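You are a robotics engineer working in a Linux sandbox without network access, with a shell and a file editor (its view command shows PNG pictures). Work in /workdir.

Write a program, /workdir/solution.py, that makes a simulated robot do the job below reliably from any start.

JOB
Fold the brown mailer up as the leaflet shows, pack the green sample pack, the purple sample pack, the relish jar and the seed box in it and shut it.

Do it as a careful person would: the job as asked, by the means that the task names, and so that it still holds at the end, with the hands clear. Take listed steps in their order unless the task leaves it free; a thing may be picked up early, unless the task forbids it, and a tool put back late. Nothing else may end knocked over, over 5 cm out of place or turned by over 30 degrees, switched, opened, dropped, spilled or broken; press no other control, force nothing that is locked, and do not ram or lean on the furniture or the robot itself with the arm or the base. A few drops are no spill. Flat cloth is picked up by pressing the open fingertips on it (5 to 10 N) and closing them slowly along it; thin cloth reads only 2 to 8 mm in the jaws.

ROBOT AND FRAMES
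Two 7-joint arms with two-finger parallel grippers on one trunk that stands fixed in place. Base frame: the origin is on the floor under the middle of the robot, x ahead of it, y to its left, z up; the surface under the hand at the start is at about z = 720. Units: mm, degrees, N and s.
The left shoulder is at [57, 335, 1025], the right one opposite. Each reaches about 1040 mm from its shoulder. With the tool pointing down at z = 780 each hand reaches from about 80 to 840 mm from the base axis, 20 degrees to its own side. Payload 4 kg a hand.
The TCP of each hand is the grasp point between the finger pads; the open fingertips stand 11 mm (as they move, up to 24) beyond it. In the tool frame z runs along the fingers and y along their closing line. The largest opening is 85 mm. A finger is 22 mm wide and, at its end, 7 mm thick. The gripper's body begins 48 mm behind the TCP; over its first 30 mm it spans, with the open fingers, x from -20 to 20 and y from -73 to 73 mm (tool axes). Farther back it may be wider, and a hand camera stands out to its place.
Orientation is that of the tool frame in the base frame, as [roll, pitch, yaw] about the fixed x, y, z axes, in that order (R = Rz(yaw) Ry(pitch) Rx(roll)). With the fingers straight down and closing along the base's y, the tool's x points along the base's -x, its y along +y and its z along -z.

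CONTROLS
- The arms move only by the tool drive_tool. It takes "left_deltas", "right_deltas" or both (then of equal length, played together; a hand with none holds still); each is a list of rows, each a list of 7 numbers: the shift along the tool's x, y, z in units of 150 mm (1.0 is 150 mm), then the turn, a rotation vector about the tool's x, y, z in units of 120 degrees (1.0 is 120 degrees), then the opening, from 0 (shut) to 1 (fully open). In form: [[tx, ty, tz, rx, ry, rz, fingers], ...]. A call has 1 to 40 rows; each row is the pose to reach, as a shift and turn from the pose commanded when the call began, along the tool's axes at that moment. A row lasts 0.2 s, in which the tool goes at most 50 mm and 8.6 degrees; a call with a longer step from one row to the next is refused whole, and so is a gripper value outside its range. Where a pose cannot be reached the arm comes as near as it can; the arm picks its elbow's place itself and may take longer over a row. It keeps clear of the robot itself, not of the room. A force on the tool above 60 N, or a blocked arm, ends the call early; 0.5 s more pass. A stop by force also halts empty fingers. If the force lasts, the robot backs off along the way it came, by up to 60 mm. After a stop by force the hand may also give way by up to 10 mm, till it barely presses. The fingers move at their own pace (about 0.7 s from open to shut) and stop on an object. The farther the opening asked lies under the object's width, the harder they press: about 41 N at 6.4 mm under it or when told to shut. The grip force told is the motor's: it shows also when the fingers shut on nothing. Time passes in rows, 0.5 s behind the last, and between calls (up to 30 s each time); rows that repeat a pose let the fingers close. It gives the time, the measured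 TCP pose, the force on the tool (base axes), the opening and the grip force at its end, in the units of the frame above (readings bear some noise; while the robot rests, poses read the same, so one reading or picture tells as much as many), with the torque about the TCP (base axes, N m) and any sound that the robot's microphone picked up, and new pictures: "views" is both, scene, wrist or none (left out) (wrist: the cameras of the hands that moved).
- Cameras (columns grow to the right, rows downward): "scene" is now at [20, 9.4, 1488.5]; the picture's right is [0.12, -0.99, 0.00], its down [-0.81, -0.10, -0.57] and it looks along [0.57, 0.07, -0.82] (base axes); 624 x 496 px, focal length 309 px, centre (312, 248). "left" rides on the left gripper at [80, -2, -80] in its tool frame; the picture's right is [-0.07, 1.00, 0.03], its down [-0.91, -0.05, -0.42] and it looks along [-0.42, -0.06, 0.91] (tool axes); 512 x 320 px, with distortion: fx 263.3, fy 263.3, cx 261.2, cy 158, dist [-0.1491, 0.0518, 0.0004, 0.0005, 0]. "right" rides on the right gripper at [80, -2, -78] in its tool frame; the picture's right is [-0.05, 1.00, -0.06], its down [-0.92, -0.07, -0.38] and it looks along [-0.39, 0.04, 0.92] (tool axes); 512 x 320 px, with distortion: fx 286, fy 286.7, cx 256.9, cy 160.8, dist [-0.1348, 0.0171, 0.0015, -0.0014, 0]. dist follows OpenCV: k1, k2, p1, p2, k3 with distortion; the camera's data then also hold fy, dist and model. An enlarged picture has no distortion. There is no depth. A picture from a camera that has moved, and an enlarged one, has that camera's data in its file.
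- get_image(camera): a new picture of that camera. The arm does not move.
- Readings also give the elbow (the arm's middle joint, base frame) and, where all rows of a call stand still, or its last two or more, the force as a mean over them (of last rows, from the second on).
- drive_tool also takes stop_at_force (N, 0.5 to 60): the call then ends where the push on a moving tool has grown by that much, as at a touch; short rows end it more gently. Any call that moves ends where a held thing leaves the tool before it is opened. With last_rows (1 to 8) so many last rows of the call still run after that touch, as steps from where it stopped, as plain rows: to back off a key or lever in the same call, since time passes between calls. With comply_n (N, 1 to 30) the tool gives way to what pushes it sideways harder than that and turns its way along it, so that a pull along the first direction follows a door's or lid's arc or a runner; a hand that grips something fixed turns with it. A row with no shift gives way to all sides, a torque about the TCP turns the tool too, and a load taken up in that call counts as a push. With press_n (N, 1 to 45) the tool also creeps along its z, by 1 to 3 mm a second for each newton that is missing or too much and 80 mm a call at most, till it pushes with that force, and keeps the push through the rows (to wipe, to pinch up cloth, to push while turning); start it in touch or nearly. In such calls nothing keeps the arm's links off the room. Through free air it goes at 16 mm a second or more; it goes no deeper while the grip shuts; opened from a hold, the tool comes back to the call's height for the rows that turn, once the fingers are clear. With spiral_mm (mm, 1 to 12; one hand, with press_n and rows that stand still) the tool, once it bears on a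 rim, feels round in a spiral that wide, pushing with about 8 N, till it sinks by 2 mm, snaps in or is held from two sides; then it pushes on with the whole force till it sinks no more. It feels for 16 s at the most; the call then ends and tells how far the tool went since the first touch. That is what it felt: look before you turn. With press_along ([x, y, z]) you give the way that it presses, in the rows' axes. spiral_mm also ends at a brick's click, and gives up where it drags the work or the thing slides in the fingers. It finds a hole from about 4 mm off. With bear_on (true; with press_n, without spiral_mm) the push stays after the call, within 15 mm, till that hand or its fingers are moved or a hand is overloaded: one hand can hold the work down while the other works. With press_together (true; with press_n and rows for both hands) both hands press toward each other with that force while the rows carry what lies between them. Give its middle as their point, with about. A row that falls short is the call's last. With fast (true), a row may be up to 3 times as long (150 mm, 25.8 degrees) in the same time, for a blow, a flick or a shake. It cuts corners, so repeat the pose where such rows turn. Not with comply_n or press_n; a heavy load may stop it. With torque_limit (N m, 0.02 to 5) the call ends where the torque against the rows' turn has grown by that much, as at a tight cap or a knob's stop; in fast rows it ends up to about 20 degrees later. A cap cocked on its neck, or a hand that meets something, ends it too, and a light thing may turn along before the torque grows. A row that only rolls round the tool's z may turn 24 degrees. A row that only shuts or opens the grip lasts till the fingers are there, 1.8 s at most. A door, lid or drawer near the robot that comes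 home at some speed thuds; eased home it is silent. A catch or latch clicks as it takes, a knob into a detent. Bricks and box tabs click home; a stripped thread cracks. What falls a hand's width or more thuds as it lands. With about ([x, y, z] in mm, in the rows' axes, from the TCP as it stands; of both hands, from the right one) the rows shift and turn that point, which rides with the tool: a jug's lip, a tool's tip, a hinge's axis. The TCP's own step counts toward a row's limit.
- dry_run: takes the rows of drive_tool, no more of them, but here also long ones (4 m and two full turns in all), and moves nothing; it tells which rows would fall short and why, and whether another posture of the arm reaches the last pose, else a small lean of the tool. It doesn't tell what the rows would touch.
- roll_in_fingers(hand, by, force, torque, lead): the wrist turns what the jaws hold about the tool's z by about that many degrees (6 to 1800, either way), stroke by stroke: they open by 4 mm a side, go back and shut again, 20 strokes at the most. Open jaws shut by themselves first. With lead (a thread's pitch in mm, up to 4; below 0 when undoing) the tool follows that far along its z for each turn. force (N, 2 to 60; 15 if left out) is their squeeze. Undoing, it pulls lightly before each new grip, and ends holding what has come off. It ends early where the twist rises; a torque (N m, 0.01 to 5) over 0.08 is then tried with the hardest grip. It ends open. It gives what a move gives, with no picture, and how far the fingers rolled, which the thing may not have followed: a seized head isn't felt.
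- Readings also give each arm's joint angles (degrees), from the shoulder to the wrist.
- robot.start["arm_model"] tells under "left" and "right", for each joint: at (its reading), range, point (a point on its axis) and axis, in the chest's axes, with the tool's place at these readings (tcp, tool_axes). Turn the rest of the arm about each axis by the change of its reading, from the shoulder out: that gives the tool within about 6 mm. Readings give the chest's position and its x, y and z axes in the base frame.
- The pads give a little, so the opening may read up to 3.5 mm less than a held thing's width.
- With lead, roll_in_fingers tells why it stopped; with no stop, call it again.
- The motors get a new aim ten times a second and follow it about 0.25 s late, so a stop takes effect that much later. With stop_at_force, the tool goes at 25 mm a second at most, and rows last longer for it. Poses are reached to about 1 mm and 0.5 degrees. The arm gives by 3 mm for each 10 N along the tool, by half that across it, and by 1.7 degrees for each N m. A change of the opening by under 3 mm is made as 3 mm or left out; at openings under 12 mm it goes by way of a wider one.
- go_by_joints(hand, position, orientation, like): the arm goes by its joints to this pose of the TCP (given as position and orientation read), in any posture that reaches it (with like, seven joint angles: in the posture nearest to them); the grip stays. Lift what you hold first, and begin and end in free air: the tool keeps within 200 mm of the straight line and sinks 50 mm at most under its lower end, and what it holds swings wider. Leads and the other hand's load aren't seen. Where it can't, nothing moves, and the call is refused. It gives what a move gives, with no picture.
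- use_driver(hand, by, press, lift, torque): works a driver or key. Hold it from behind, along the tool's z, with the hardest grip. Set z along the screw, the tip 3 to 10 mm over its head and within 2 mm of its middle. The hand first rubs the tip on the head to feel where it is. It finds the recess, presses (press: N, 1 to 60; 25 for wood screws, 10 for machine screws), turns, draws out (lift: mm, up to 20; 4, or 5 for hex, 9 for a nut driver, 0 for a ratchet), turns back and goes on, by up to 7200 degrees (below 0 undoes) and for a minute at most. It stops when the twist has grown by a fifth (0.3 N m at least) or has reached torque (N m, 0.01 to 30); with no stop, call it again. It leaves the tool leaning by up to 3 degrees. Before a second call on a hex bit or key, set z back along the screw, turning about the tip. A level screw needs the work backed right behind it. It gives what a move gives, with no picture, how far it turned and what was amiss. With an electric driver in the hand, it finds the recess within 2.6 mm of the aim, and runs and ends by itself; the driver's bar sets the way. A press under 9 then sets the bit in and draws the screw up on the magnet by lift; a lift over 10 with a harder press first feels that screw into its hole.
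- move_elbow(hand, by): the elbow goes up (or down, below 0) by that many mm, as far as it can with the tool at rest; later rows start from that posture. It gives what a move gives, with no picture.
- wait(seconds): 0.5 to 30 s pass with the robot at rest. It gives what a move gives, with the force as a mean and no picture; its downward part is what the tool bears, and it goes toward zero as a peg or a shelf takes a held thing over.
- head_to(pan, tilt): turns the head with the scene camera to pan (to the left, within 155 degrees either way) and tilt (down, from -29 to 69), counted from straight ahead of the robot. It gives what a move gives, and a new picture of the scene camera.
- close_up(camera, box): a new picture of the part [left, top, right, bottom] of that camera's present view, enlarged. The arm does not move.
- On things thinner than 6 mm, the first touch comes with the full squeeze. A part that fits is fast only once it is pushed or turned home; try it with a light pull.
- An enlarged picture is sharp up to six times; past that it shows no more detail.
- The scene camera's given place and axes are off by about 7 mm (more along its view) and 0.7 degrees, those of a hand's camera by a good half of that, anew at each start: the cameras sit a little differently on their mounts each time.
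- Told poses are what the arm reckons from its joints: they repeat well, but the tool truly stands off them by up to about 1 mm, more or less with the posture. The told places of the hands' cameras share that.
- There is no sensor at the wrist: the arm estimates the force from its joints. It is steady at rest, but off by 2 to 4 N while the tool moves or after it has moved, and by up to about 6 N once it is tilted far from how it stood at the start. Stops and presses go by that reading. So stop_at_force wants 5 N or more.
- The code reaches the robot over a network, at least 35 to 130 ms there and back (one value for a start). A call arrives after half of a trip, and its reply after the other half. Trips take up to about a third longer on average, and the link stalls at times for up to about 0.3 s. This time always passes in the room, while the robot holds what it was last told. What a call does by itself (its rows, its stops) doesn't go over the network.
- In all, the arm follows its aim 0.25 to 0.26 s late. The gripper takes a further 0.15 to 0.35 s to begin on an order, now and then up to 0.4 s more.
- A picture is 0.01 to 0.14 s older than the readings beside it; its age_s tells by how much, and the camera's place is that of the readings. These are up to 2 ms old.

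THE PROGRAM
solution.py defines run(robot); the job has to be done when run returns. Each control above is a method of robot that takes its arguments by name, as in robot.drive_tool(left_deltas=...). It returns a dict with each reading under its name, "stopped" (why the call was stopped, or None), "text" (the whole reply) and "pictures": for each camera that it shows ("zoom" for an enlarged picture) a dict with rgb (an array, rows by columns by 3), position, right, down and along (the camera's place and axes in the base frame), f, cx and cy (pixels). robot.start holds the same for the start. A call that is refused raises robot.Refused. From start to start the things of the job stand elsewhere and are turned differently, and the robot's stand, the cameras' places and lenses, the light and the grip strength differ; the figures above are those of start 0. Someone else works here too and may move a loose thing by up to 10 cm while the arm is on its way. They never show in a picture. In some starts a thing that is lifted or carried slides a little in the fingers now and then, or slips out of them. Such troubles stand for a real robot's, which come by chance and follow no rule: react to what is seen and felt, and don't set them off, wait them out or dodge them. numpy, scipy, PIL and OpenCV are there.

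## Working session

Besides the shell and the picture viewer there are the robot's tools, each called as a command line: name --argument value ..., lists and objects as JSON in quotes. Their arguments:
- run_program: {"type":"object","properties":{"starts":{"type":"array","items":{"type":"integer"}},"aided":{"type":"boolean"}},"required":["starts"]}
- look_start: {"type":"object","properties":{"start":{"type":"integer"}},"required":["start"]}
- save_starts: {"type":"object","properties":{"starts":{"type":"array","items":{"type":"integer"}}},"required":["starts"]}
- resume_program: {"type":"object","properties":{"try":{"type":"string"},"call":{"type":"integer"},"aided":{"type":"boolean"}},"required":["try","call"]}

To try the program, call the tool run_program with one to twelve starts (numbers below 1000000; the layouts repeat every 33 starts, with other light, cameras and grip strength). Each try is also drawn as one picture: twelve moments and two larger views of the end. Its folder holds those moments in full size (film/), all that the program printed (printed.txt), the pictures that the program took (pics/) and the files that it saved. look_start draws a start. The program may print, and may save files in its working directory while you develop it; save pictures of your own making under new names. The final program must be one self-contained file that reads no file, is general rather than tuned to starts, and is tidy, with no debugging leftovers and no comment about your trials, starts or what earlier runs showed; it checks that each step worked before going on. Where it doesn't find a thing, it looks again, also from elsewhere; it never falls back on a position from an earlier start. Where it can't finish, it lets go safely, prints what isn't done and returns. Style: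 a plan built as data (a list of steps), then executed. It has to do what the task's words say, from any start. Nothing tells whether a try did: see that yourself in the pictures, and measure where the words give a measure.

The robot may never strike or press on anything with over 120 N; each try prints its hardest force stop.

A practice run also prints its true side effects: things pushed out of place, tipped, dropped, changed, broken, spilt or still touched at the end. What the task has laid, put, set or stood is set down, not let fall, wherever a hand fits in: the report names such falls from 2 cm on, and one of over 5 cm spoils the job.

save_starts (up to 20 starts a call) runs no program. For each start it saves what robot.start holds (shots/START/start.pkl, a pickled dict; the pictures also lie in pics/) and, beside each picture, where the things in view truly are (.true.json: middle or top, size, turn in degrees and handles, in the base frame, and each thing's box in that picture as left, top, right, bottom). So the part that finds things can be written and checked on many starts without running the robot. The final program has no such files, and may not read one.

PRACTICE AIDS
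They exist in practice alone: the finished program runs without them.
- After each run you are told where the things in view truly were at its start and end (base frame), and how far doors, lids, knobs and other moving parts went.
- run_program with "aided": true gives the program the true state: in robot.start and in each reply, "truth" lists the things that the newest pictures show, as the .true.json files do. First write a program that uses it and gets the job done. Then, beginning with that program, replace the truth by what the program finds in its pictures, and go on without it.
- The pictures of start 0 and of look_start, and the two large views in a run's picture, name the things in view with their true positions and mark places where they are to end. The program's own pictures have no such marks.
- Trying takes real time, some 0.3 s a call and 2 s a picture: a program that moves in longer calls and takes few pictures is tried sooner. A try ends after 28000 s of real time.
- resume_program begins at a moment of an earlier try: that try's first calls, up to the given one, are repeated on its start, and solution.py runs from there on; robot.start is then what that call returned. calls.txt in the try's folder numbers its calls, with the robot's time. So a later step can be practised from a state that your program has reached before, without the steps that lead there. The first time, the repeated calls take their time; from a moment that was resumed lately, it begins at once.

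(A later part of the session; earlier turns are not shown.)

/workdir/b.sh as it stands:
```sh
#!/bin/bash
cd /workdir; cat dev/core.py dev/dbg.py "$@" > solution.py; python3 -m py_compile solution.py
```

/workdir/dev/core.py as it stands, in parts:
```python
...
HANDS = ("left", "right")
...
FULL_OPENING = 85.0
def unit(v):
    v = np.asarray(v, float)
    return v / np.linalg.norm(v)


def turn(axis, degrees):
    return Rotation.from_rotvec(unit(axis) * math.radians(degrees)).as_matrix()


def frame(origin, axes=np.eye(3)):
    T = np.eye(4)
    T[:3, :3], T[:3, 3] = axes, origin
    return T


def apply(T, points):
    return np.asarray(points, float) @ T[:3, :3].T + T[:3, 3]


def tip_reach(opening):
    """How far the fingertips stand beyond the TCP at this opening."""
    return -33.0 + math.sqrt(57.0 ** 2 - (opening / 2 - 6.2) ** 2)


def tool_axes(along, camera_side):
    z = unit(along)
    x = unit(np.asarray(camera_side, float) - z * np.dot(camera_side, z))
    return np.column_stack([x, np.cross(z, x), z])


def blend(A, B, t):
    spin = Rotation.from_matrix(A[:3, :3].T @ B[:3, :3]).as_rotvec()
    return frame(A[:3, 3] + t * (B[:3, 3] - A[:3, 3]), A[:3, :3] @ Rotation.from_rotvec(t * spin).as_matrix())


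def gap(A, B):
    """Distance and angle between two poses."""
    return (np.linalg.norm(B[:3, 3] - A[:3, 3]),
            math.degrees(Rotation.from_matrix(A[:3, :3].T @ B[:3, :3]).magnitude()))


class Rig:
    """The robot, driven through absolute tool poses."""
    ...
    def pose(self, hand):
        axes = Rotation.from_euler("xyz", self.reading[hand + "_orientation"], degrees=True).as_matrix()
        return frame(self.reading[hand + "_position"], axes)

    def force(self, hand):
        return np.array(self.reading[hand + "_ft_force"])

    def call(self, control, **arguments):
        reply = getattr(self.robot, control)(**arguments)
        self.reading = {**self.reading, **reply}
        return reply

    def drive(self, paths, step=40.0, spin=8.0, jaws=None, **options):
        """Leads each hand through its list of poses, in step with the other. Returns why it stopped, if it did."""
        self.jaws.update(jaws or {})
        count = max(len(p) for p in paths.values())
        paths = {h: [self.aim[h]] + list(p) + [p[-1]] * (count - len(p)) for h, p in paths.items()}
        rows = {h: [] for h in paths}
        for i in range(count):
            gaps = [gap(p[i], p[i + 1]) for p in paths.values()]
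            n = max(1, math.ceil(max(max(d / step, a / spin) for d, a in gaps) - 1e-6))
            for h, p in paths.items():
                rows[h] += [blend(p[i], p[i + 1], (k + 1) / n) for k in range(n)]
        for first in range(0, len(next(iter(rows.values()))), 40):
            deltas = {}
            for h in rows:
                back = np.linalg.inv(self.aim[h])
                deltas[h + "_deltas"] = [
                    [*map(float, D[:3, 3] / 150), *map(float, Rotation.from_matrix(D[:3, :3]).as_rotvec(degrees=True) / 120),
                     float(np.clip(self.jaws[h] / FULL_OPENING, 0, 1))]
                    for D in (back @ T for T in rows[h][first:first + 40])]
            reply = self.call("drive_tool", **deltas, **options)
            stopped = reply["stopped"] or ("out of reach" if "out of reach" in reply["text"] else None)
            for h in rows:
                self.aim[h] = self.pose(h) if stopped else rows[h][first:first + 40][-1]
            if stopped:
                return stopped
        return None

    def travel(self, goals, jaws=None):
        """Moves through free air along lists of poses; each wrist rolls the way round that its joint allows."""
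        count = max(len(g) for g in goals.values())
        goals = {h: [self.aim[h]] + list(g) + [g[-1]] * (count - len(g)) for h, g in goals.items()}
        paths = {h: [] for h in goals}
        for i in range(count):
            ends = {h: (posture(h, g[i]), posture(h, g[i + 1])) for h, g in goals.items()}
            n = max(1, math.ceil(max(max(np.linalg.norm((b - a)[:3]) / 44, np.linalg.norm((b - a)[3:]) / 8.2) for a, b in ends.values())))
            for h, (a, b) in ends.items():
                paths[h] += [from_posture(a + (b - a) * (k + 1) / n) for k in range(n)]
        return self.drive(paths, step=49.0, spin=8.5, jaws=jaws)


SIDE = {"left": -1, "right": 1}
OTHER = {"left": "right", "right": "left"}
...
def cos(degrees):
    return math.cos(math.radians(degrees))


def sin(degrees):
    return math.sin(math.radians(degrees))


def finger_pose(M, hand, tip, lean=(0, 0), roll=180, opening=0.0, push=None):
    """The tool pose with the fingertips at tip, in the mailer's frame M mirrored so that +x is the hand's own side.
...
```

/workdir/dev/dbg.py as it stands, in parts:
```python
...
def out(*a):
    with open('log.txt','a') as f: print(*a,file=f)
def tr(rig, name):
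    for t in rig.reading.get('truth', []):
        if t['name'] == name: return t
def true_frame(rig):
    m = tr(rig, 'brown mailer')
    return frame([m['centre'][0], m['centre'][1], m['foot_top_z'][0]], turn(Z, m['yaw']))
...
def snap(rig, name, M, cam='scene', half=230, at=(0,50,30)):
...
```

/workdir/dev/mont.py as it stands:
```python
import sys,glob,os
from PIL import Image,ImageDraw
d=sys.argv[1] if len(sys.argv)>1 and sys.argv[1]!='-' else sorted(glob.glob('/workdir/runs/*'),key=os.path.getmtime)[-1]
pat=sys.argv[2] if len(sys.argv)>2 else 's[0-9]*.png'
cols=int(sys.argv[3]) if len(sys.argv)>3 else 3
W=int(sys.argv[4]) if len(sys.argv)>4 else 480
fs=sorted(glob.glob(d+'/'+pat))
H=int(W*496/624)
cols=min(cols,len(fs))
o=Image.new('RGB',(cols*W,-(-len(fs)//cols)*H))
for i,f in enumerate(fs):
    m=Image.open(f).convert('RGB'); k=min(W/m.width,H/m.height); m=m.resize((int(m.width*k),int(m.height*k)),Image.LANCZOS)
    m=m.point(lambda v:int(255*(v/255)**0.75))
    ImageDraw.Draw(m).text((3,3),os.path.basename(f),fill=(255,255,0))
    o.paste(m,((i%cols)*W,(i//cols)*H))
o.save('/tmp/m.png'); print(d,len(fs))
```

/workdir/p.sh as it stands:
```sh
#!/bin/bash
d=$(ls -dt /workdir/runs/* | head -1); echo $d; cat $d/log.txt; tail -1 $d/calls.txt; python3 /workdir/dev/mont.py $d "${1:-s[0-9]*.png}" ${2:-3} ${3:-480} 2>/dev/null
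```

```bash
cd /workdir && for d in $(ls -dt runs/* | head -2); do echo $d; cat $d/log.txt; done
```

```text
runs/019_start68
[6] down (110, 0) -2 20: r tip[109.8  -0.2   3.3] err[-0.2 -0.2  5.1] F[ 3.5 -2.3 10.8] o85.6 | M462,-13,722 y-110 t0  
[8] end: r tip[102.9  34.4   2.8] err[-0.5 -3.2  4.3] F[ 0.3 -9.   9.9] o86.4 | M462,-13,722 y-110 t0  
[12] down (110, 0) -8 20: r tip[109.6   0.3   3. ] err[-0.4  0.3 10.8] F[ 5.9 -3.7 23.7] o85.6 | M462,-13,722 y-110 t0  
[13] end: r tip[101.6  30.2   2.4] err[-1.7 -7.2  9.7] F[  0.  -14.7  22.4] o86.7 | M465,-15,722 y-104 t0  
[16] down (127, 0) -2 20: r tip[126.9  -0.1   3.1] err[-0.1 -0.1  4.9] F[ 1.2 -1.7 11.2] o85.6 | M466,-16,722 y-104 t0  
[18] end: r tip[118.6  39.    2.7] err[-0.8 -4.3  4.2] F[ 0.1 -8.  12.6] o86.4 | M466,-16,722 y-104 t0  
[22] down (127, 0) -8 20: r tip[126.7   0.7   2. ] err[-0.3  0.7  9.8] F[ 2.8 -5.5 23. ] o85.6 | M466,-16,722 y-104 t0  
[23] end: r tip[117.9  36.3   1.5] err[-1.5 -6.9  8.8] F[  1.1 -14.6  20.7] o86.7 | M468,-17,722 y-102 t0  
[27] down (150, 0) -8 -20: r tip[150.3   0.3   1.8] err[0.3 0.3 9.6] F[ 2.9 -6.2 22.2] o85.6 | M469,-17,722 y-101 t0  
[30] end: r tip[139.  -41.6   1.7] err[-1.9  9.5  9. ] F[ 1.7 10.1 15.5] o86.7 | M465,-15,722 y-107 t0  
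runs/019_start2
[6] down (110, 0) -2 20: r tip[109.5   0.2   3.3] err[-0.5  0.2  5. ] F[ 1.2 -4.  13.6] o85.8 | M462,-13,722 y-110 t0  
[8] end: r tip[102.1  37.1   3.1] err[-1.2 -0.4  4.7] F[-0.7 -4.3 12.8] o86.1 | M462,-12,722 y-91 t0  
[11] down (110, 0) -8 20: r tip[109.8  -0.1   3.3] err[-0.2 -0.1 11. ] F[ 2.7 -5.9 25.2] o85.8 | M462,-12,722 y-91 t0  
[13] end: r tip[101.4  35.9   2.7] err[-2.  -1.5 10. ] F[-2.7 -5.6 19.1] o86.7 | M458,-11,722 y-71 t0  
[16] down (127, 0) -2 20: r tip[127.2   0.4   3.2] err[0.2 0.4 4.9] F[-1.3 -2.8 12. ] o85.8 | M459,-11,722 y-71 t0  
[18] end: r tip[119.2  43.6   3.1] err[-0.2  0.1  4.8] F[-2.6 -3.2 12.3] o85.8 | M460,-11,722 y-53 t0  
[21] down (127, 0) -8 20: r tip[127.1   0.7   2.9] err[ 0.1  0.7 10.6] F[-2.3 -4.8 22.1] o85.8 | M460,-10,722 y-53 t0  
[23] end: r tip[121.2  43.2   2.6] err[ 1.8 -0.1 10.1] F[-0.1 -5.2 18. ] o86.4 | M461,-12,722 y-34 t0  
[26] down (150, 0) -8 -20: r tip[151.1   0.9   3.2] err[ 1.   0.9 10.9] F[-2.8 -3.4 20.8] o85.8 | M462,-11,722 y-34 t0  
[29] end: r tip[143.1 -44.8   2.3] err[2.1 6.3 9.8] F[-2.7  5.9 15.8] o86.4 | M467,-5,722 y-52 t0  
```

```bash
cd /workdir
python3 - <<'EOF'
s=open('dev/core.py').read()
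a=s.index("    def drive(self")
b=s.index("    def travel(self")
s=s[:a]+'''    def drive(self, paths, step=40.0, spin=8.0, jaws=None, **options):
        """Leads each hand through its stations, in step with the other. Returns why it stopped, if it did.

        A station is a pose, or a pose with the opening to have there.
        """
        self.jaws.update(jaws or {})
        count = max(len(p) for p in paths.values())
        stations = {h: [(self.aim[h], self.jaws[h])] for h in paths}
        for h, p in paths.items():
            for s in list(p) + [p[-1]] * (count - len(p)):
                stations[h].append(s if isinstance(s, tuple) else (s, stations[h][-1][1]))
        rows = {h: [] for h in paths}
        for i in range(count):
            gaps = [gap(s[i][0], s[i + 1][0]) for s in stations.values()]
            n = max(1, math.ceil(max(max(d / step, a / spin) for d, a in gaps) - 1e-6))
            for h, s in stations.items():
                (A, a), (B, b) = s[i:i + 2]
                rows[h] += [(blend(A, B, k / n), a + (b - a) * k / n) for k in range(1, n + 1)]
        for first in range(0, len(next(iter(rows.values()))), 40):
            part = {h: r[first:first + 40] for h, r in rows.items()}
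            reply = self.call("drive_tool", **{h + "_deltas": [self.row(h, *s) for s in p] for h, p in part.items()}, **options)
            stopped = reply["stopped"] or ("out of reach" if "out of reach" in reply["text"] else None)
            for h, p in part.items():
                self.aim[h], self.jaws[h] = self.pose(h) if stopped else p[-1][0], p[-1][1]
            if stopped:
                return stopped
        return None

    def row(self, hand, pose, opening):
        D = np.linalg.inv(self.aim[hand]) @ pose
        spin = Rotation.from_matrix(D[:3, :3]).as_rotvec(degrees=True)
        return [*map(float, D[:3, 3] / 150), *map(float, spin / 120), float(np.clip(opening / FULL_OPENING, 0, 1))]

'''+s[b:]
open('dev/core.py','w').write(s)
EOF
cat > dev/fold.py <<'EOF'

GIVE_ACROSS, GIVE_DOWN = 0.65, 0.43
SHOULDER = {"left": np.array([57.0, 335, 1025]), "right": np.array([57.0, -335, 1025])}
ARM_REACH, HAND_LENGTH = 715.0, 334.0
MIDDLE = np.array([0, 45.0, 0])


def wrap(degrees, period=360):
    return (degrees + period / 2) % period - period / 2


def yaw_of(M):
    return math.degrees(math.atan2(M[1, 0], M[0, 0]))


def reaching(hand, tip):
    """The most upright finger direction with which that hand reaches the point, and its lean."""
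    away = unit((tip - SHOULDER[hand]) * [1, 1, 0])
    for lean in range(0, 70):
        along = sin(lean) * away - cos(lean) * Z
        if np.linalg.norm(tip - HAND_LENGTH * along - SHOULDER[hand]) < ARM_REACH:
            break
    return along, lean


class Job:
    def __init__(self, robot):
        self.rig = Rig(robot)
        self.M = None
        self.held = {}

    def locate(self):
        self.M = true_frame(self.rig)

    def at(self, hand, tip, *args, **kw):
        return finger_pose(self.M, hand, tip, *args, **kw)

    def log(self, tag, hands=HANDS):
        log(self.rig, tag, self.M, hands)

    def rest_pose(self, hand):
        return self.at(hand, (250, -40, 170), (15, 0), 135)

    def rest(self, *hands):
        self.rig.travel({h: [self.rest_pose(h)] for h in hands or HANDS}, jaws={h: 0 for h in hands or HANDS})

    def hold_path(self, hand, point, lean, roll, height=80):
        self.held[hand] = (point, lean, roll)
        return [self.at(hand, (*point, z), lean, roll) for z in (height, 14)]

    def hold_pose(self, hand, force, shift=(0, 0)):
        point, lean, roll = self.held[hand]
        return self.at(hand, (*np.add(point, shift), 3 - force * 0.52), lean, roll, push=-Z)

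    def unhold(self, hand, height=80):
        point, lean, roll = self.held.pop(hand)
        self.rig.drive({hand: [self.at(hand, (*point, z), lean, roll) for z in (0, 12, 40, height)]})


POCKETS = [((161.5, -73), (-102.5, 227)), ((-161.5, -73), (102.5, 227)),
           ((161.5, -73), (-161.5, 73)), ((-161.5, -73), (161.5, 73))]


def standing(hand, tip):
    along, _ = reaching(hand, tip)
    axes = tool_axes(along, (0, SIDE[hand], 0))
    return frame(tip + Z * (11 * abs(axes[2, 0]) + 6.5 * abs(axes[2, 1])) - along * tip_reach(0), axes)


def steer(job, goal):
    rig = job.rig
    for _ in range(5):
        job.locate()
        M = job.M
        wanted = wrap(yaw_of(goal) - yaw_of(M))
        start, end = apply(M, MIDDLE), apply(goal, MIDDLE)
        if abs(wanted) < 5 and np.linalg.norm(end - start) < 14:
            return
        options = []
        for pair in POCKETS:
            right, left = sorted(apply(M, [(*p, 0) for p in pair]), key=lambda p: p[1])
            slant = math.degrees(math.atan2(right[0] - left[0], left[1] - right[1]))
            swing = np.clip(slant + wanted, -62, 62) - slant
            lean = max(reaching("left", left)[1], reaching("right", right)[1])
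            options.append((abs(wanted - swing) + 10 * max(0, abs(slant) - 62) + 10 * max(0, lean - 30) + lean / 10,
                            swing, {"left": left, "right": right}))
        _, swing, tips = min(options, key=lambda o: o[0])
        track = {h: [p + (end - start) * t for t in np.linspace(0, 1, 6)]
                    + [end + turn(Z, a) @ (p - start) for a in np.linspace(0, swing, int(abs(swing) / 6) + 2)[1:]] for h, p in tips.items()}
        rig.travel({h: [standing(h, t[0] + z * Z) for z in (90, 12)] for h, t in track.items()}, jaws={h: 0 for h in HANDS})
        rig.drive({h: [standing(h, t[0] + 5 * Z)] + [standing(h, p) for p in [t[0]] + t + [t[-1]]] for h, t in track.items()}, step=22)
        job.log('steered')
        rig.drive({h: [standing(h, t[-1] + 90 * Z)] for h, t in track.items()})


def pry(job, hand, hinge, outward, length, hold, roll, force, lean=(0, 0), keep=False):
    rig, other = job.rig, OTHER[hand]
    hinge, outward = np.array([*hinge, 0.0]), np.array([*outward, 0.0])

    def edge(angle, radius, offset=(0, 0, 0)):
        return job.at(hand, hinge + radius * (cos(angle) * outward + sin(angle) * Z) + offset, lean, roll, push=-outward)

    def loaded(angle):
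        bend = force / 4.8 * min(1, angle / 15)
        inward, up = force * cos(angle) + bend * sin(angle), bend * cos(angle) - force * sin(angle)
        return edge(angle, length - 3.5, -outward * (2.5 + GIVE_ACROSS * inward) + Z * GIVE_DOWN * up)

    job.locate()
    rig.travel({other: job.hold_path(other, *hold),
                hand: [edge(0, length + 10, 80 * Z), edge(0, length + 10, 10 * Z)]}, jaws={hand: 0, other: 0})
    rig.drive({other: [job.hold_pose(other, 16 + force)], hand: [edge(0, length + 7, -Z)]}, step=8)
    rig.drive({other: [job.hold_pose(other, 16 + force, outward[:2] * [-1, 1] * force / 2)], hand: [loaded(0)]}, step=6)
    job.log('push')
    rig.drive({hand: [loaded(a) for a in range(3, 61, 3)]})
    job.log('lifted', [hand])
    rig.drive({other: [job.hold_pose(other, 16 + force)], hand: [edge(50, length + 6), edge(40, length + 25)]}, step=15)
    if not keep:
        job.unhold(other)
    job.log('pried', [])


def raise_back(job, hand='right'):
    rig, other = job.rig, OTHER[hand]
    job.locate()
    def P(angle, radius, lean, x):
        n = np.array([0, -sin(angle), cos(angle)]) if angle > 75 else -Y
        return job.at(hand, (x, 56.5 + radius * cos(angle), 1.5 + radius * sin(angle)), (10, lean), 0, push=n)
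    rig.travel({other: job.hold_path(other, (120, -25), (45, 0), 170),
                hand: [P(12, 235, 0, 40), P(4, 225, 0, 40)]}, jaws={hand: 0, other: 0})
    rig.drive({other: [job.hold_pose(other, 38)], hand: [P(1, 220, 0, 40)]}, step=8)
    job.log('down')
    for a, r, l, x in ((1, 210, 0, 40), (8, 203, 0, 40), (16, 200, 5, 40), (30, 195, 10, 40), (45, 190, 15, 40), (60, 185, 15, 30), (75, 175, 15, 10), (90, 160, 10, -10), (110, 135, 0, -25), (125, 115, 0, -30), (135, 105, 0, -30), (146, 100, 0, -30)):
        rig.drive({hand: [P(a, r, l, x)]}, step=12)
        job.log(f'a{a}', [hand])
    rig.drive({hand: [P(130, 105, 0, -30), P(110, 125, 5, -30), P(90, 150, 15, -30), P(70, 170, 25, -30)]}, step=20)
    job.unhold(other)
    job.log('back', [])
    rig.travel({hand: [job.at(hand, (240, 120, 170), (20, 10), 20), job.at(hand, (280, 40, 170), (20, 0), 60), job.rest_pose(hand)], other: [job.rest_pose(other)]})


def raise_front(job, top=149):
    rig, hand, other = job.rig, 'right', 'left'
    def P(angle, radius=45):
        n = np.array([0, sin(angle), cos(angle)])
        return job.at(hand, np.array([55, -56.5 - radius * cos(angle), 1.5 + radius * sin(angle)]) - 1.5 * n, (20, -25), 180, push=n)
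    job.locate()
    rig.travel({other: job.hold_path(other, (20, 10), (25, -10), 180),
                hand: [P(50, 110), P(10, 80)]}, jaws={hand: 0, other: 0})
    rig.drive({other: [job.hold_pose(other, 30)], hand: [P(10, 70)]}, step=8)
    rig.drive({hand: [P(a) for a in np.linspace(15, top, 15)]}, step=12)
    job.log('top')
    for a in (130, 110, 100, 90, 70):
        rig.drive({hand: [P(a)]}, step=10)
        job.log(f'b{a}', [hand])
    rig.drive({hand: [P(65, 100)]})
    job.unhold(other)
    job.log('front', [])
EOF
cat > dev/x.py <<'EOF'
def run(robot):
    job = Job(robot); job.locate()
    steer(job, frame((450, -20, job.M[2, 3]), turn(Z, -95)))
    job.rest()
    pry(job, 'right', (40, 224.2), (0, 1), 51.3, ((-40, 135), (35, 0), 170), 60, 21)
    raise_back(job)
    pry(job, 'right', (35, -56.5), (0, -1), 57.5, ((-30, 10), (30, -5), 180), 120, 24)
    raise_front(job)
    job.rest()
    snap(job.rig, 'a', job.M)
EOF
./b.sh dev/fold.py dev/x.py
```

```text
(no output)
```

run_program --starts '[68]' --aided true

```text
start 68: the program ran to its end; ended at 88 s after 45 calls; force stops 0; side effects: none; picture: runs/020_start68/film.png
truly, at the start (base frame, mm): brown mailer middle [462.0, -13.0, 722.0], turned -110.0 degrees; sample pack middle [705.0, -334.0, 738.0], turned -49.0 degrees; brown mailer inside top [466.0, -14.0, 723.0], turned -110.0 degrees; sample pack middle [737.0, 140.0, 738.0], turned -112.0 degrees; relish jar middle [702.0, 282.0, 738.0], turned -94.0 degrees; seed box middle [558.0, -294.0, 729.0], turned 107.0 degrees; brown mailer right back ear middle [501.0, -154.0, 722.0], turned to 0.0 degrees (shut 90.0, open 0.0); brown mailer right lid wing middle [586.0, -172.0, 722.0], turned to 0.0 degrees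 (shut 90.0, open 0.0); brown mailer right wall top middle [408.0, -163.0, 722.0], turned to 0.0 degrees (shut 90.0, open 0.0); brown mailer right inner wall middle [397.0, -193.0, 722.0], turned to 0.0 degrees (shut 90.0, open 0.0); brown mailer right outer wall middle [419.0, -133.0, 722.0], turned to -0.0 degrees (shut 90.0, open 0.0); brown mailer back wall middle [543.0, -42.0, 722.0], turned to -0.0 degrees (shut 90.0, open 0.0); brown mailer lid middle [621.0, -70.0, 722.0], turned to -0.0 degrees (shut 90.0, open 0.0); brown mailer left inner wall middle [527.0, 167.0, 722.0], turned to 0.0 degrees (shut 90.0, open 0.0); brown mailer left wall top middle [516.0, 137.0, 722.0], turned to 0.0 degrees (shut 90.0, open 0.0); brown mailer right front ear middle [342.0, -97.0, 722.0], turned to -0.0 degrees (shut 90.0, open 0.0)
truly, at the end (base frame, mm): brown mailer middle [452.0, -19.0, 722.0], turned -96.0 degrees; sample pack middle [705.0, -334.0, 738.0], turned -49.0 degrees; brown mailer inside top [456.0, -19.0, 723.0], turned -96.0 degrees; sample pack middle [737.0, 140.0, 738.0], turned -112.0 degrees; relish jar middle [702.0, 282.0, 738.0], turned -94.0 degrees; seed box middle [558.0, -294.0, 729.0], turned 107.0 degrees; brown mailer left inner wall middle [471.0, 172.0, 723.0], turned to 0.0 degrees (shut 90.0, open 0.0); brown mailer right inner wall middle [433.0, -210.0, 722.0], turned to 0.0 degrees (shut 90.0, open 0.0); brown mailer left wall top middle [468.0, 140.0, 722.0], turned to 0.5 degrees (shut 90.0, open 0.0); brown mailer right wall top middle [436.0, -178.0, 722.0], turned to 0.0 degrees (shut 90.0, open 0.0); brown mailer right front ear middle [358.0, -130.0, 733.0], turned to 0.0 degrees (shut 90.0, open 0.0); brown mailer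 left front ear middle [382.0, 108.0, 733.0], turned to 1.2 degrees (shut 90.0, open 0.0); brown mailer left outer wall middle [464.0, 108.0, 722.0], turned to 0.1 degrees (shut 90.0, open 0.0); brown mailer right outer wall middle [439.0, -146.0, 722.0], turned to 0.1 degrees (shut 90.0, open 0.0); brown mailer left lid wing middle [585.0, 76.0, 789.0], turned to -1.1 degrees (shut 90.0, open 0.0); brown mailer right lid wing middle [563.0, -139.0, 789.0], turned to -1.1 degrees (shut 90.0, open 0.0)
truly, parts that move: brown mailer right back ear turns from 90 (shut) to 0 (open) degrees: 0 at the start, 0 to 0.1 on the way, 0.1 at the end; brown mailer right lid wing turns from 90 (shut) to 0 (open) degrees: 0 at the start, -1.1 to 0.2 on the way, -1.1 at the end; brown mailer right wall top turns from 90 (shut) to 0 (open) degrees: 0 at the start, 0 to 0 on the way, 0 at the end; brown mailer right inner wall turns from 90 (shut) to 0 (open) degrees: 0 at the start, 0 to 0 on the way, 0 at the end; brown mailer right outer wall turns from 90 (shut) to 0 (open) degrees: -0 at the start, -0 to 0.1 on the way, 0.1 at the end; brown mailer back wall turns from 90 (shut) to 0 (open) degrees: -0 at the start, -0 to 28 on the way, 11.9 at the end; brown mailer lid turns from 90 (shut) to 0 (open) degrees: -0 at the start, -0 to 135.3 on the way, 68.6 at the end; brown mailer left inner wall turns from 90 (shut) to 0 (open) degrees: 0 at the start, 0 to 0 on the way, 0 at the end
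```

```bash
cd /workdir && ./p.sh
```

```text
/workdir/runs/020_start68
[6] steered: l tip[-126.3 -121.6    0.7] err[ 0.1 -0.4  0.7] F[-0.3 -1.5  0.2] o0.0 | r tip[ 50.8 235.9   0.4] err[-0.2 -1.   0.4] F[ 3.4 -1.6  2.7] o0.0 | M448,-19,722 y-97 t0  
[16] push: l tip[ 41.9 139.    4.2] err[ 1.7 -6.3 15.6] F[ -7.  -15.   28.4] o0.0 | r tip[ 39.6 282.1   9.9] err[-0.2 14.1  9.8] F[-3.6 21.7  0.7] o0.0 | M448,-19,722 y-96 t0 tuck=11 
[21] lifted: r tip[ 39.9 255.5  45.8] err[-0.   7.4 11.3] F[-1.2  8.3  9.8] o0.0 | M448,-19,722 y-96 t0 tuck=63 
[24] pried: M448,-19,722 y-96 t0 tuck=29 
[28] down: l tip[-120.3  -25.6    6.2] err[-0.4 -0.9 17. ] F[-5.2 -5.3 40.4] o0.0 | r tip[ 39.6 286.8   5.7] err[-0.5 -0.6  0.4] F[-0.8 -1.3  0.6] o0.0 | M448,-19,722 y-96 t0 LWt=0 tuck=29 
[29] a1: r tip[ 39.8 279.2   8.1] err[-0.2  1.6  2.9] F[0.2 2.6 0.7] o0.0 | M448,-19,722 y-96 t0 LWt=0 tuck=32 
[30] a8: r tip[ 39.7 268.6  31.3] err[-0.3  0.   1.5] F[-0.7  2.3 -0.2] o0.0 | M448,-19,722 y-96 t0 LWt=0 bW=1 lid=4 tuck=44 
[32] a16: r tip[ 39.7 259.5  56.5] err[-0.3 -0.2 -0.1] F[ 1.9 -0.1 -1.7] o0.0 | M448,-19,722 y-96 t0 LWt=0 bW=7 lid=7 tuck=41 
[34] a30: r tip[ 39.8 235.9  98.5] err[-0.3 -0.5 -0.5] F[-0.   0.3 -1.9] o0.0 | M448,-19,723 y-96 t1 LWt=0 LfE=0 LoW=0 bW=15 lid=13 tuck=42 
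[35] a45: r tip[ 39.8 201.7 136.2] err[-0.2 -0.1  0.4] F[ 0.5  1.5 -0.6] o0.0 | M448,-19,722 y-96 t0 LWt=0 LfE=1 bW=28 lid=15 tuck=44 
[37] a60: r tip[ 30.7 160.4 161.8] err[0.6 0.5 0.2] F[0.7 1.1 0.4] o0.0 | M448,-19,725 y-96 t2 LWt=0 LfE=2 LoW=2 lid=30 tuck=48 
[38] a75: r tip[  9.4 112.4 170.4] err[-0.6 -0.3 -0.1] F[0.4 0.8 0.5] o0.0 | M448,-19,724 y-96 t1 LWt=0 LfE=1 LoW=1 lid=52 tuck=42 
[40] a90: r tip[ -9.8  67.4 161.3] err[ 0.2  0.  -0.2] F[ 0.9 -1.  -0.9] o0.0 | M448,-19,722 y-96 t0 LWt=0 LfE=1 lid=74 tuck=40 
[42] a110: r tip[-25.6  19.9 132. ] err[-0.5 -0.5 -0. ] F[-0.5  0.   0.7] o0.0 | M448,-19,722 y-96 t0 LWt=0 LfE=1 bW=21 lid=101 tuck=38 
[44] a125: r tip[-30.6  -1.4 101.3] err[-0.5  0.1  0.1] F[ 0.9 -1.2  2.5] o0.0 | M448,-19,722 y-96 t0 LWt=0 LfE=1 bW=19 lid=118 tuck=38 
[44] a135: r tip[-30.3 -12.   81.2] err[-0.2 -0.3 -0.6] F[ 0.4 -1.2  2.3] o0.0 | M448,-19,722 y-96 t0 LWt=0 LfE=1 bW=17 lid=128 tuck=37 
[46] a146: r tip[-30.1 -22.8  63.3] err[-0.1 -0.4  0. ] F[ 0.1 -1.9  3.7] o0.0 | M448,-19,722 y-96 t0 LWt=0 LfE=1 LlidWg=-1 bW=20 lid=135 tuck=35 
[50] back: M448,-19,722 y-96 t0 LWt=0 LfE=1 LlidWg=-1 RlidWg=-1 lid=69 tuck=30 
[62] push: l tip[29.4 10.   5. ] err[-0.9 11.4 18.5] F[-6.4  7.7 30.5] o0.0 | r tip[  35.2 -122.7    0.9] err[  0.  -18.4   0.8] F[ -0.6 -31.2   7. ] o0.0 | M448,-19,722 y-96 t0 RlidWg=-1 bW=13 lid=69 
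[66] lifted: r tip[ 36.1 -95.2  46.6] err[  0.8 -13.2   7.7] F[  4.6 -26.   22.9] o0.0 | M452,-19,722 y-96 t0 LfE=1 RlidWg=-1 bW=12 fW=53 lid=69 
[69] pried: M452,-19,722 y-96 t0 LfE=1 RlidWg=-1 bW=12 fW=23 lid=69 tuck=30 
[76] top: l tip[-19.9   9.9  58.4] err[-0.1 -0.   0.1] F[ 1.3 -0.1  0.2] o0.0 | r tip[  50.7 -127.8   53.9] err[0. 0. 0.] F[ 0.2 -2.7  1.9] o0.0 | M452,-19,722 y-96 t0 LWt=0 LfE=1 LlidWg=-1 bW=12 fW=23 lid=69 tuck=30 ['right hand out of reach, approached as far as the arm can: row 2 (row 2: joint 4 at its end (1 is at the shoulder); short by 12.0 mm and 1.0 degrees)']
[79] b130: r tip[ 55.6 -33.8  41.3] err[ 0.6 -0.3  0.1] F[-0.5 -2.7 -0.8] o0.0 | M452,-19,722 y-96 t0 LlidWg=-1 bW=12 fW=23 lid=69 tuck=30 
[80] b110: r tip[ 55.2 -51.2  47.4] err[ 0.3 -0.3 -0.1] F[-1.3 -1.9 -0.2] o0.0 | M452,-19,722 y-96 t0 LlidWg=-1 bW=12 fW=23 lid=69 tuck=30 
[80] b100: r tip[ 55.  -59.9  47.5] err[ 0.  -0.1 -0.4] F[-0.2 -1.5  0.4] o0.0 | M452,-19,722 y-96 t0 LlidWg=-1 bW=12 fW=23 lid=69 tuck=30 
[81] b90: r tip[ 55.6 -68.8  46.9] err[ 0.6 -0.5  0.3] F[ 1.  -1.3  0.8] o0.0 | M452,-19,722 y-96 t0 LlidWg=-1 bW=12 fW=23 lid=69 tuck=30 
[82] b70: r tip[ 55.1 -84.   39.3] err[ 0.1 -0.2 -0.2] F[-0.6 -1.6  0.6] o0.0 | M452,-19,722 y-96 t0 LfE=1 LlidWg=-1 bW=12 fW=23 lid=69 tuck=30 
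[85] front: M452,-19,722 y-96 t0 LWt=0 LfE=1 LlidWg=-1 bW=12 fW=23 lid=69 tuck=30 
45 87.5 s close_up
/workdir/runs/020_start68 1
```

```bash
cd /workdir && cat dev/e6.py; for r in 017_start2 017_start45; do echo $r; sed -E 's/l tip[^|]*\| //; s/err\[[^]]*\] //' runs/$r/log.txt | cut -c1-170; done
```

```text
def run(robot):
    g = Rig(robot)
    M = true_frame(g)
    x=38
    L=lambda p:tp(M,p,lean(-35,10))
    fw=lambda:(tr(g,'brown mailer front wall') or {'now':50})['now']
    g.drive({'left':[L((20,30,60))],'right':[tp(M,(x,-135,60))]},jaws={'left':0,'right':0})
    cam,op,at,ln=(1,-0.6,0),0,(-11,-6.5,0),(0,0)
    R=lambda y,z:tp(M,(x,y,z),lean(*ln),cam,op,at)
    g.drive({'left':[L((20,30,15))],'right':[R(-125,40),R(-122,10)]},jaws={'right':op})
    g.drive({'left':[L((20,30,-18))],'right':[R(-120,-1)]},step=8); log(g,'down',M)
    def arc(a,N=24,T=5):
        c,s=math.cos(math.radians(a)),math.sin(math.radians(a)); T*=min(1,a/15)
        return R(-54-54*c+.65*(N*c+T*s),54*s+.43*(T*c-N*s))
    g.drive({'right':[arc(0)],'left':[L((20,18,-18))]},step=6); log(g,'push',M)
    for a in range(12,61,12):
        g.drive({'right':[arc(b) for b in range(a-9,a+1,3)]}); log(g,f'a{a} {fw()}',M,['right'])
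    g.drive({'right':[R(-105,60),R(-135,45)],'left':[L((20,25,-17))]},step=20); log(g,'rel',M,['right'])
    if fw()<10: return
    def arc2(a,r=45):
        c,s=math.cos(math.radians(a)),math.sin(math.radians(a))
        return tp(M,(60,-56.5-r*c-1.5*s,1.5+r*s-1.5*c),lean(20,-25),(0,-1,0),0,(-11,0,0))
    g.drive({'right':[arc2(10,70)]})
    for top in (90,110,130,145):
        a0=max(15,fw()-25)
        g.drive({'right':[arc2(a) for a in np.arange(a0,top,10)]+[arc2(top)]}); log(g,f'top {top} {fw()}',M,['right'])
        g.drive({'right':[arc2(a) for a in np.arange(top,top-50,-12)]}); log(g,f'rel {fw()}',M,['right'])
    g.call('wait',seconds=10); log(g,f'wait {fw()}',M,['right'])
017_start2
[7] down: r tip[  43.5 -132.1    0.8] F[ 0.  -1.2  3.8] o0.0 | M464,-15,722 y-110 t0  
[9] push: r tip[  44.2 -117.9    0.7] F[  2.8 -21.2   6.7] o0.0 | M466,-15,722 y-109 t0  
[10] a12 8.8: r tip[  45.4 -115.9    9.5] F[ -0.3 -19.8   0.4] o0.0 | M466,-15,722 y-109 t0 fW=9 
[11] a24 18.6: r tip[  45.4 -113.3   18.9] F[  0.7 -21.5   1.8] o0.0 | M466,-15,722 y-109 t0 fW=19 
[13] a36 29.5: r tip[  45.5 -108.7   29.1] F[  3.4 -21.    7.2] o0.0 | M466,-15,722 y-109 t0 fW=30 
[14] a48 40.1: r tip[  45.4 -102.6   37.6] F[  3.9 -21.8  12.6] o0.0 | M466,-15,722 y-109 t0 fW=40 
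[16] a60 50.5: r tip[ 45.1 -95.3  45.2] F[  4.9 -22.   17.7] o0.0 | M467,-15,722 y-109 t0 fW=50 
[17] rel: r tip[  44.4 -146.6   45.3] F[-0.4 -0.5  0.4] o0.0 | M467,-15,722 y-109 t0 fW=21 
[24] top 90 79.4: r tip[ 57.9 -70.4  43.2] F[-0.7 -6.5  0.3] o0.0 | M466,-15,722 y-109 t0 fW=79 
[26] rel 41.4: r tip[  58.  -101.5   26.7] F[-1.1 -2.8  0.4] o0.0 | M466,-15,722 y-109 t0 fW=41 
[29] top 110 99.4: r tip[ 57.4 -54.4  42.4] F[-1.9 -5.2  4.7] o0.0 | M466,-15,722 y-109 t0 fW=99 
[30] rel 57.7: r tip[ 58.1 -88.8  36.8] F[-1.7 -3.  -0.1] o0.0 | M466,-16,722 y-109 t0 fW=58 
[33] top 130 121.2: r tip[ 56.8 -39.6  35.8] F[-0.7 -3.9  3.5] o0.0 | M466,-16,722 y-109 t0 fW=121 
[35] rel 74.7: r tip[ 58.1 -74.6  42.6] F[-1.5 -1.9 -0.3] o0.0 | M466,-16,722 y-109 t0 fW=75 
[38] top 145 136.3: r tip[ 57.5 -30.8  28.2] F[-0.6 -6.   7.2] o0.0 | M466,-16,722 y-109 t0 LfE=-3 RfE=-3 fW=136 
[39] rel 88.9: r tip[ 58.2 -62.8  43. ] F[-0.9 -3.5  1.2] o0.0 | M466,-16,722 y-109 t0 LfE=-1 RfE=-1 fW=89 
[50] wait 88.7: r tip[ 58.2 -62.9  43. ] F[-0.6 -3.8  1.2] o0.0 | M466,-16,722 y-109 t0 LfE=-1 RfE=-1 fW=89 
017_start45
[8] down: r tip[  44.4 -131.4    0.6] F[0.2 0.9 3.6] o0.0 | M525,-90,713 y-76 t0  
[10] push: r tip[  44.4 -118.9    0.9] F[  2.  -22.2  10.4] o0.0 | M528,-89,713 y-76 t0  
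[12] a12 6.5: r tip[  45.1 -115.1    7.4] F[  2.3 -17.2  -1.3] o0.0 | M531,-89,713 y-76 t0 fW=6 
[13] a24 15.9: r tip[  44.8 -113.    16.5] F[  2.8 -20.   -0.5] o0.0 | M531,-89,713 y-76 t0 fW=16 
[14] a36 26.2: r tip[  45.  -109.3   26.3] F[  3.  -23.1   5.4] o0.0 | M531,-89,713 y-76 t0 fW=26 
[16] a48 37.1: r tip[  44.9 -103.6   35.7] F[  3.9 -24.6  11.1] o0.0 | M531,-89,713 y-76 t0 fW=37 
[17] a60 50.6: r tip[ 45.1 -94.2  45.1] F[  4.6 -25.1  20.8] o0.0 | M531,-89,713 y-76 t0 fW=51 
[19] rel: r tip[  44.7 -146.5   45.2] F[-0.1  0.7  1. ] o0.0 | M531,-89,713 y-76 t0 fW=21 
[24] top 90 78.7: r tip[ 57.9 -70.5  43.9] F[-0.6 -6.2  0.2] o0.0 | M531,-89,713 y-76 t0 fW=79 
[26] rel 40.7: r tip[  59.5 -101.5   26.5] F[0.3 0.8 0.4] o0.0 | M531,-89,713 y-76 t0 fW=41 
[29] top 110 98.6: r tip[ 58.3 -54.2  41.9] F[-1.5 -5.8  1.7] o0.0 | M531,-89,713 y-76 t0 fW=99 
[30] rel 56.8: r tip[ 58.7 -89.2  37. ] F[-2.   0.6  0.6] o0.0 | M531,-89,713 y-76 t0 fW=57 
[33] top 130 120.5: r tip[ 58.7 -39.3  35.7] F[-1.5 -4.2  4.5] o0.0 | M531,-89,713 y-76 t0 fW=120 
[35] rel 73.1: r tip[ 58.9 -74.9  42.4] F[-0.9 -0.3 -0.2] o0.0 | M531,-89,713 y-76 t0 fW=73 
[38] top 145 135.7: r tip[ 58.8 -31.1  28. ] F[ 0.4 -3.9  6.8] o0.0 | M531,-89,713 y-76 t0 LfE=-2 RfE=-2 fW=136 
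[40] rel 87.0: r tip[ 58.8 -63.3  42.7] F[-0.3  0.3 -1.1] o0.0 | M531,-89,713 y-76 t0 LfE=-1 RfE=-1 fW=87 
[50] wait 87.0: r tip[ 58.9 -63.3  42.7] F[ 0.5 -0.1 -0.9] o0.0 | M531,-89,713 y-76 t0 LfE=-1 RfE=-1 fW=87 
```

```bash
cd /workdir && cat > dev/x.py <<'EOF'
def run(robot):
    job = Job(robot); job.locate()
    steer(job, frame((500, 0, job.M[2, 3]), turn(Z, -95)))
    job.rest()
    pry(job, 'right', (35, -56.5), (0, -1), 57.5, ((-30, 10), (30, -5), 180), 120, 24)
    rig, hand, other = job.rig, 'right', 'left'
    def P(angle, radius=45):
        n = np.array([0, sin(angle), cos(angle)])
        return job.at(hand, np.array([55, -56.5 - radius * cos(angle), 1.5 + radius * sin(angle)]) - 1.5 * n, (15, -22), 180, push=n)
    job.locate()
    rig.travel({other: job.hold_path(other, (20, 20), (25, 0), 180),
                hand: [P(50, 110), P(10, 80)]}, jaws={hand: 0, other: 0})
    rig.drive({other: [job.hold_pose(other, 30)], hand: [P(10, 70)]}, step=8)
    fw=lambda:(tr(rig,'brown mailer front wall') or {'now':-1})['now']
    a0=15; s=f'pry {fw()} '
    for top,wait in ((110,0),(110,0),(110,8),(145,0),(145,0),(145,8),(165,0)):
        rig.drive({hand: [P(a) for a in np.linspace(a0, top, 10)]}, step=12)
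        f=np.linalg.norm(rig.force(hand))
        if wait: rig.call('wait',seconds=wait)
        s+=f'| w{wait} {fw()} F{f:.1f} {np.linalg.norm(rig.force(hand)):.1f}'
        a0=top*.35
        rig.drive({hand: [P(a) for a in np.linspace(top,a0, 8)]}, step=12)
        s+=f' -> {fw()} '
    rig.call('wait',seconds=10)
    out(s, fw())
EOF
./b.sh dev/fold.py dev/x.py
cat > l.sh <<'EOF'
#!/bin/bash
# logs of all tries of the newest run; optional grep pattern
n=$(ls -d /workdir/runs/* | sed 's/.*runs\///; s/_.*//' | sort -n | tail -1)
for d in /workdir/runs/${n}_*; do echo "== $(basename $d) $(tail -1 $d/calls.txt)"; grep -E "${1:-.}" $d/log.txt | cut -c1-${2:-400}; tail -4 $d/printed.txt; done
EOF
chmod +x l.sh
```

```text
(no output)
```

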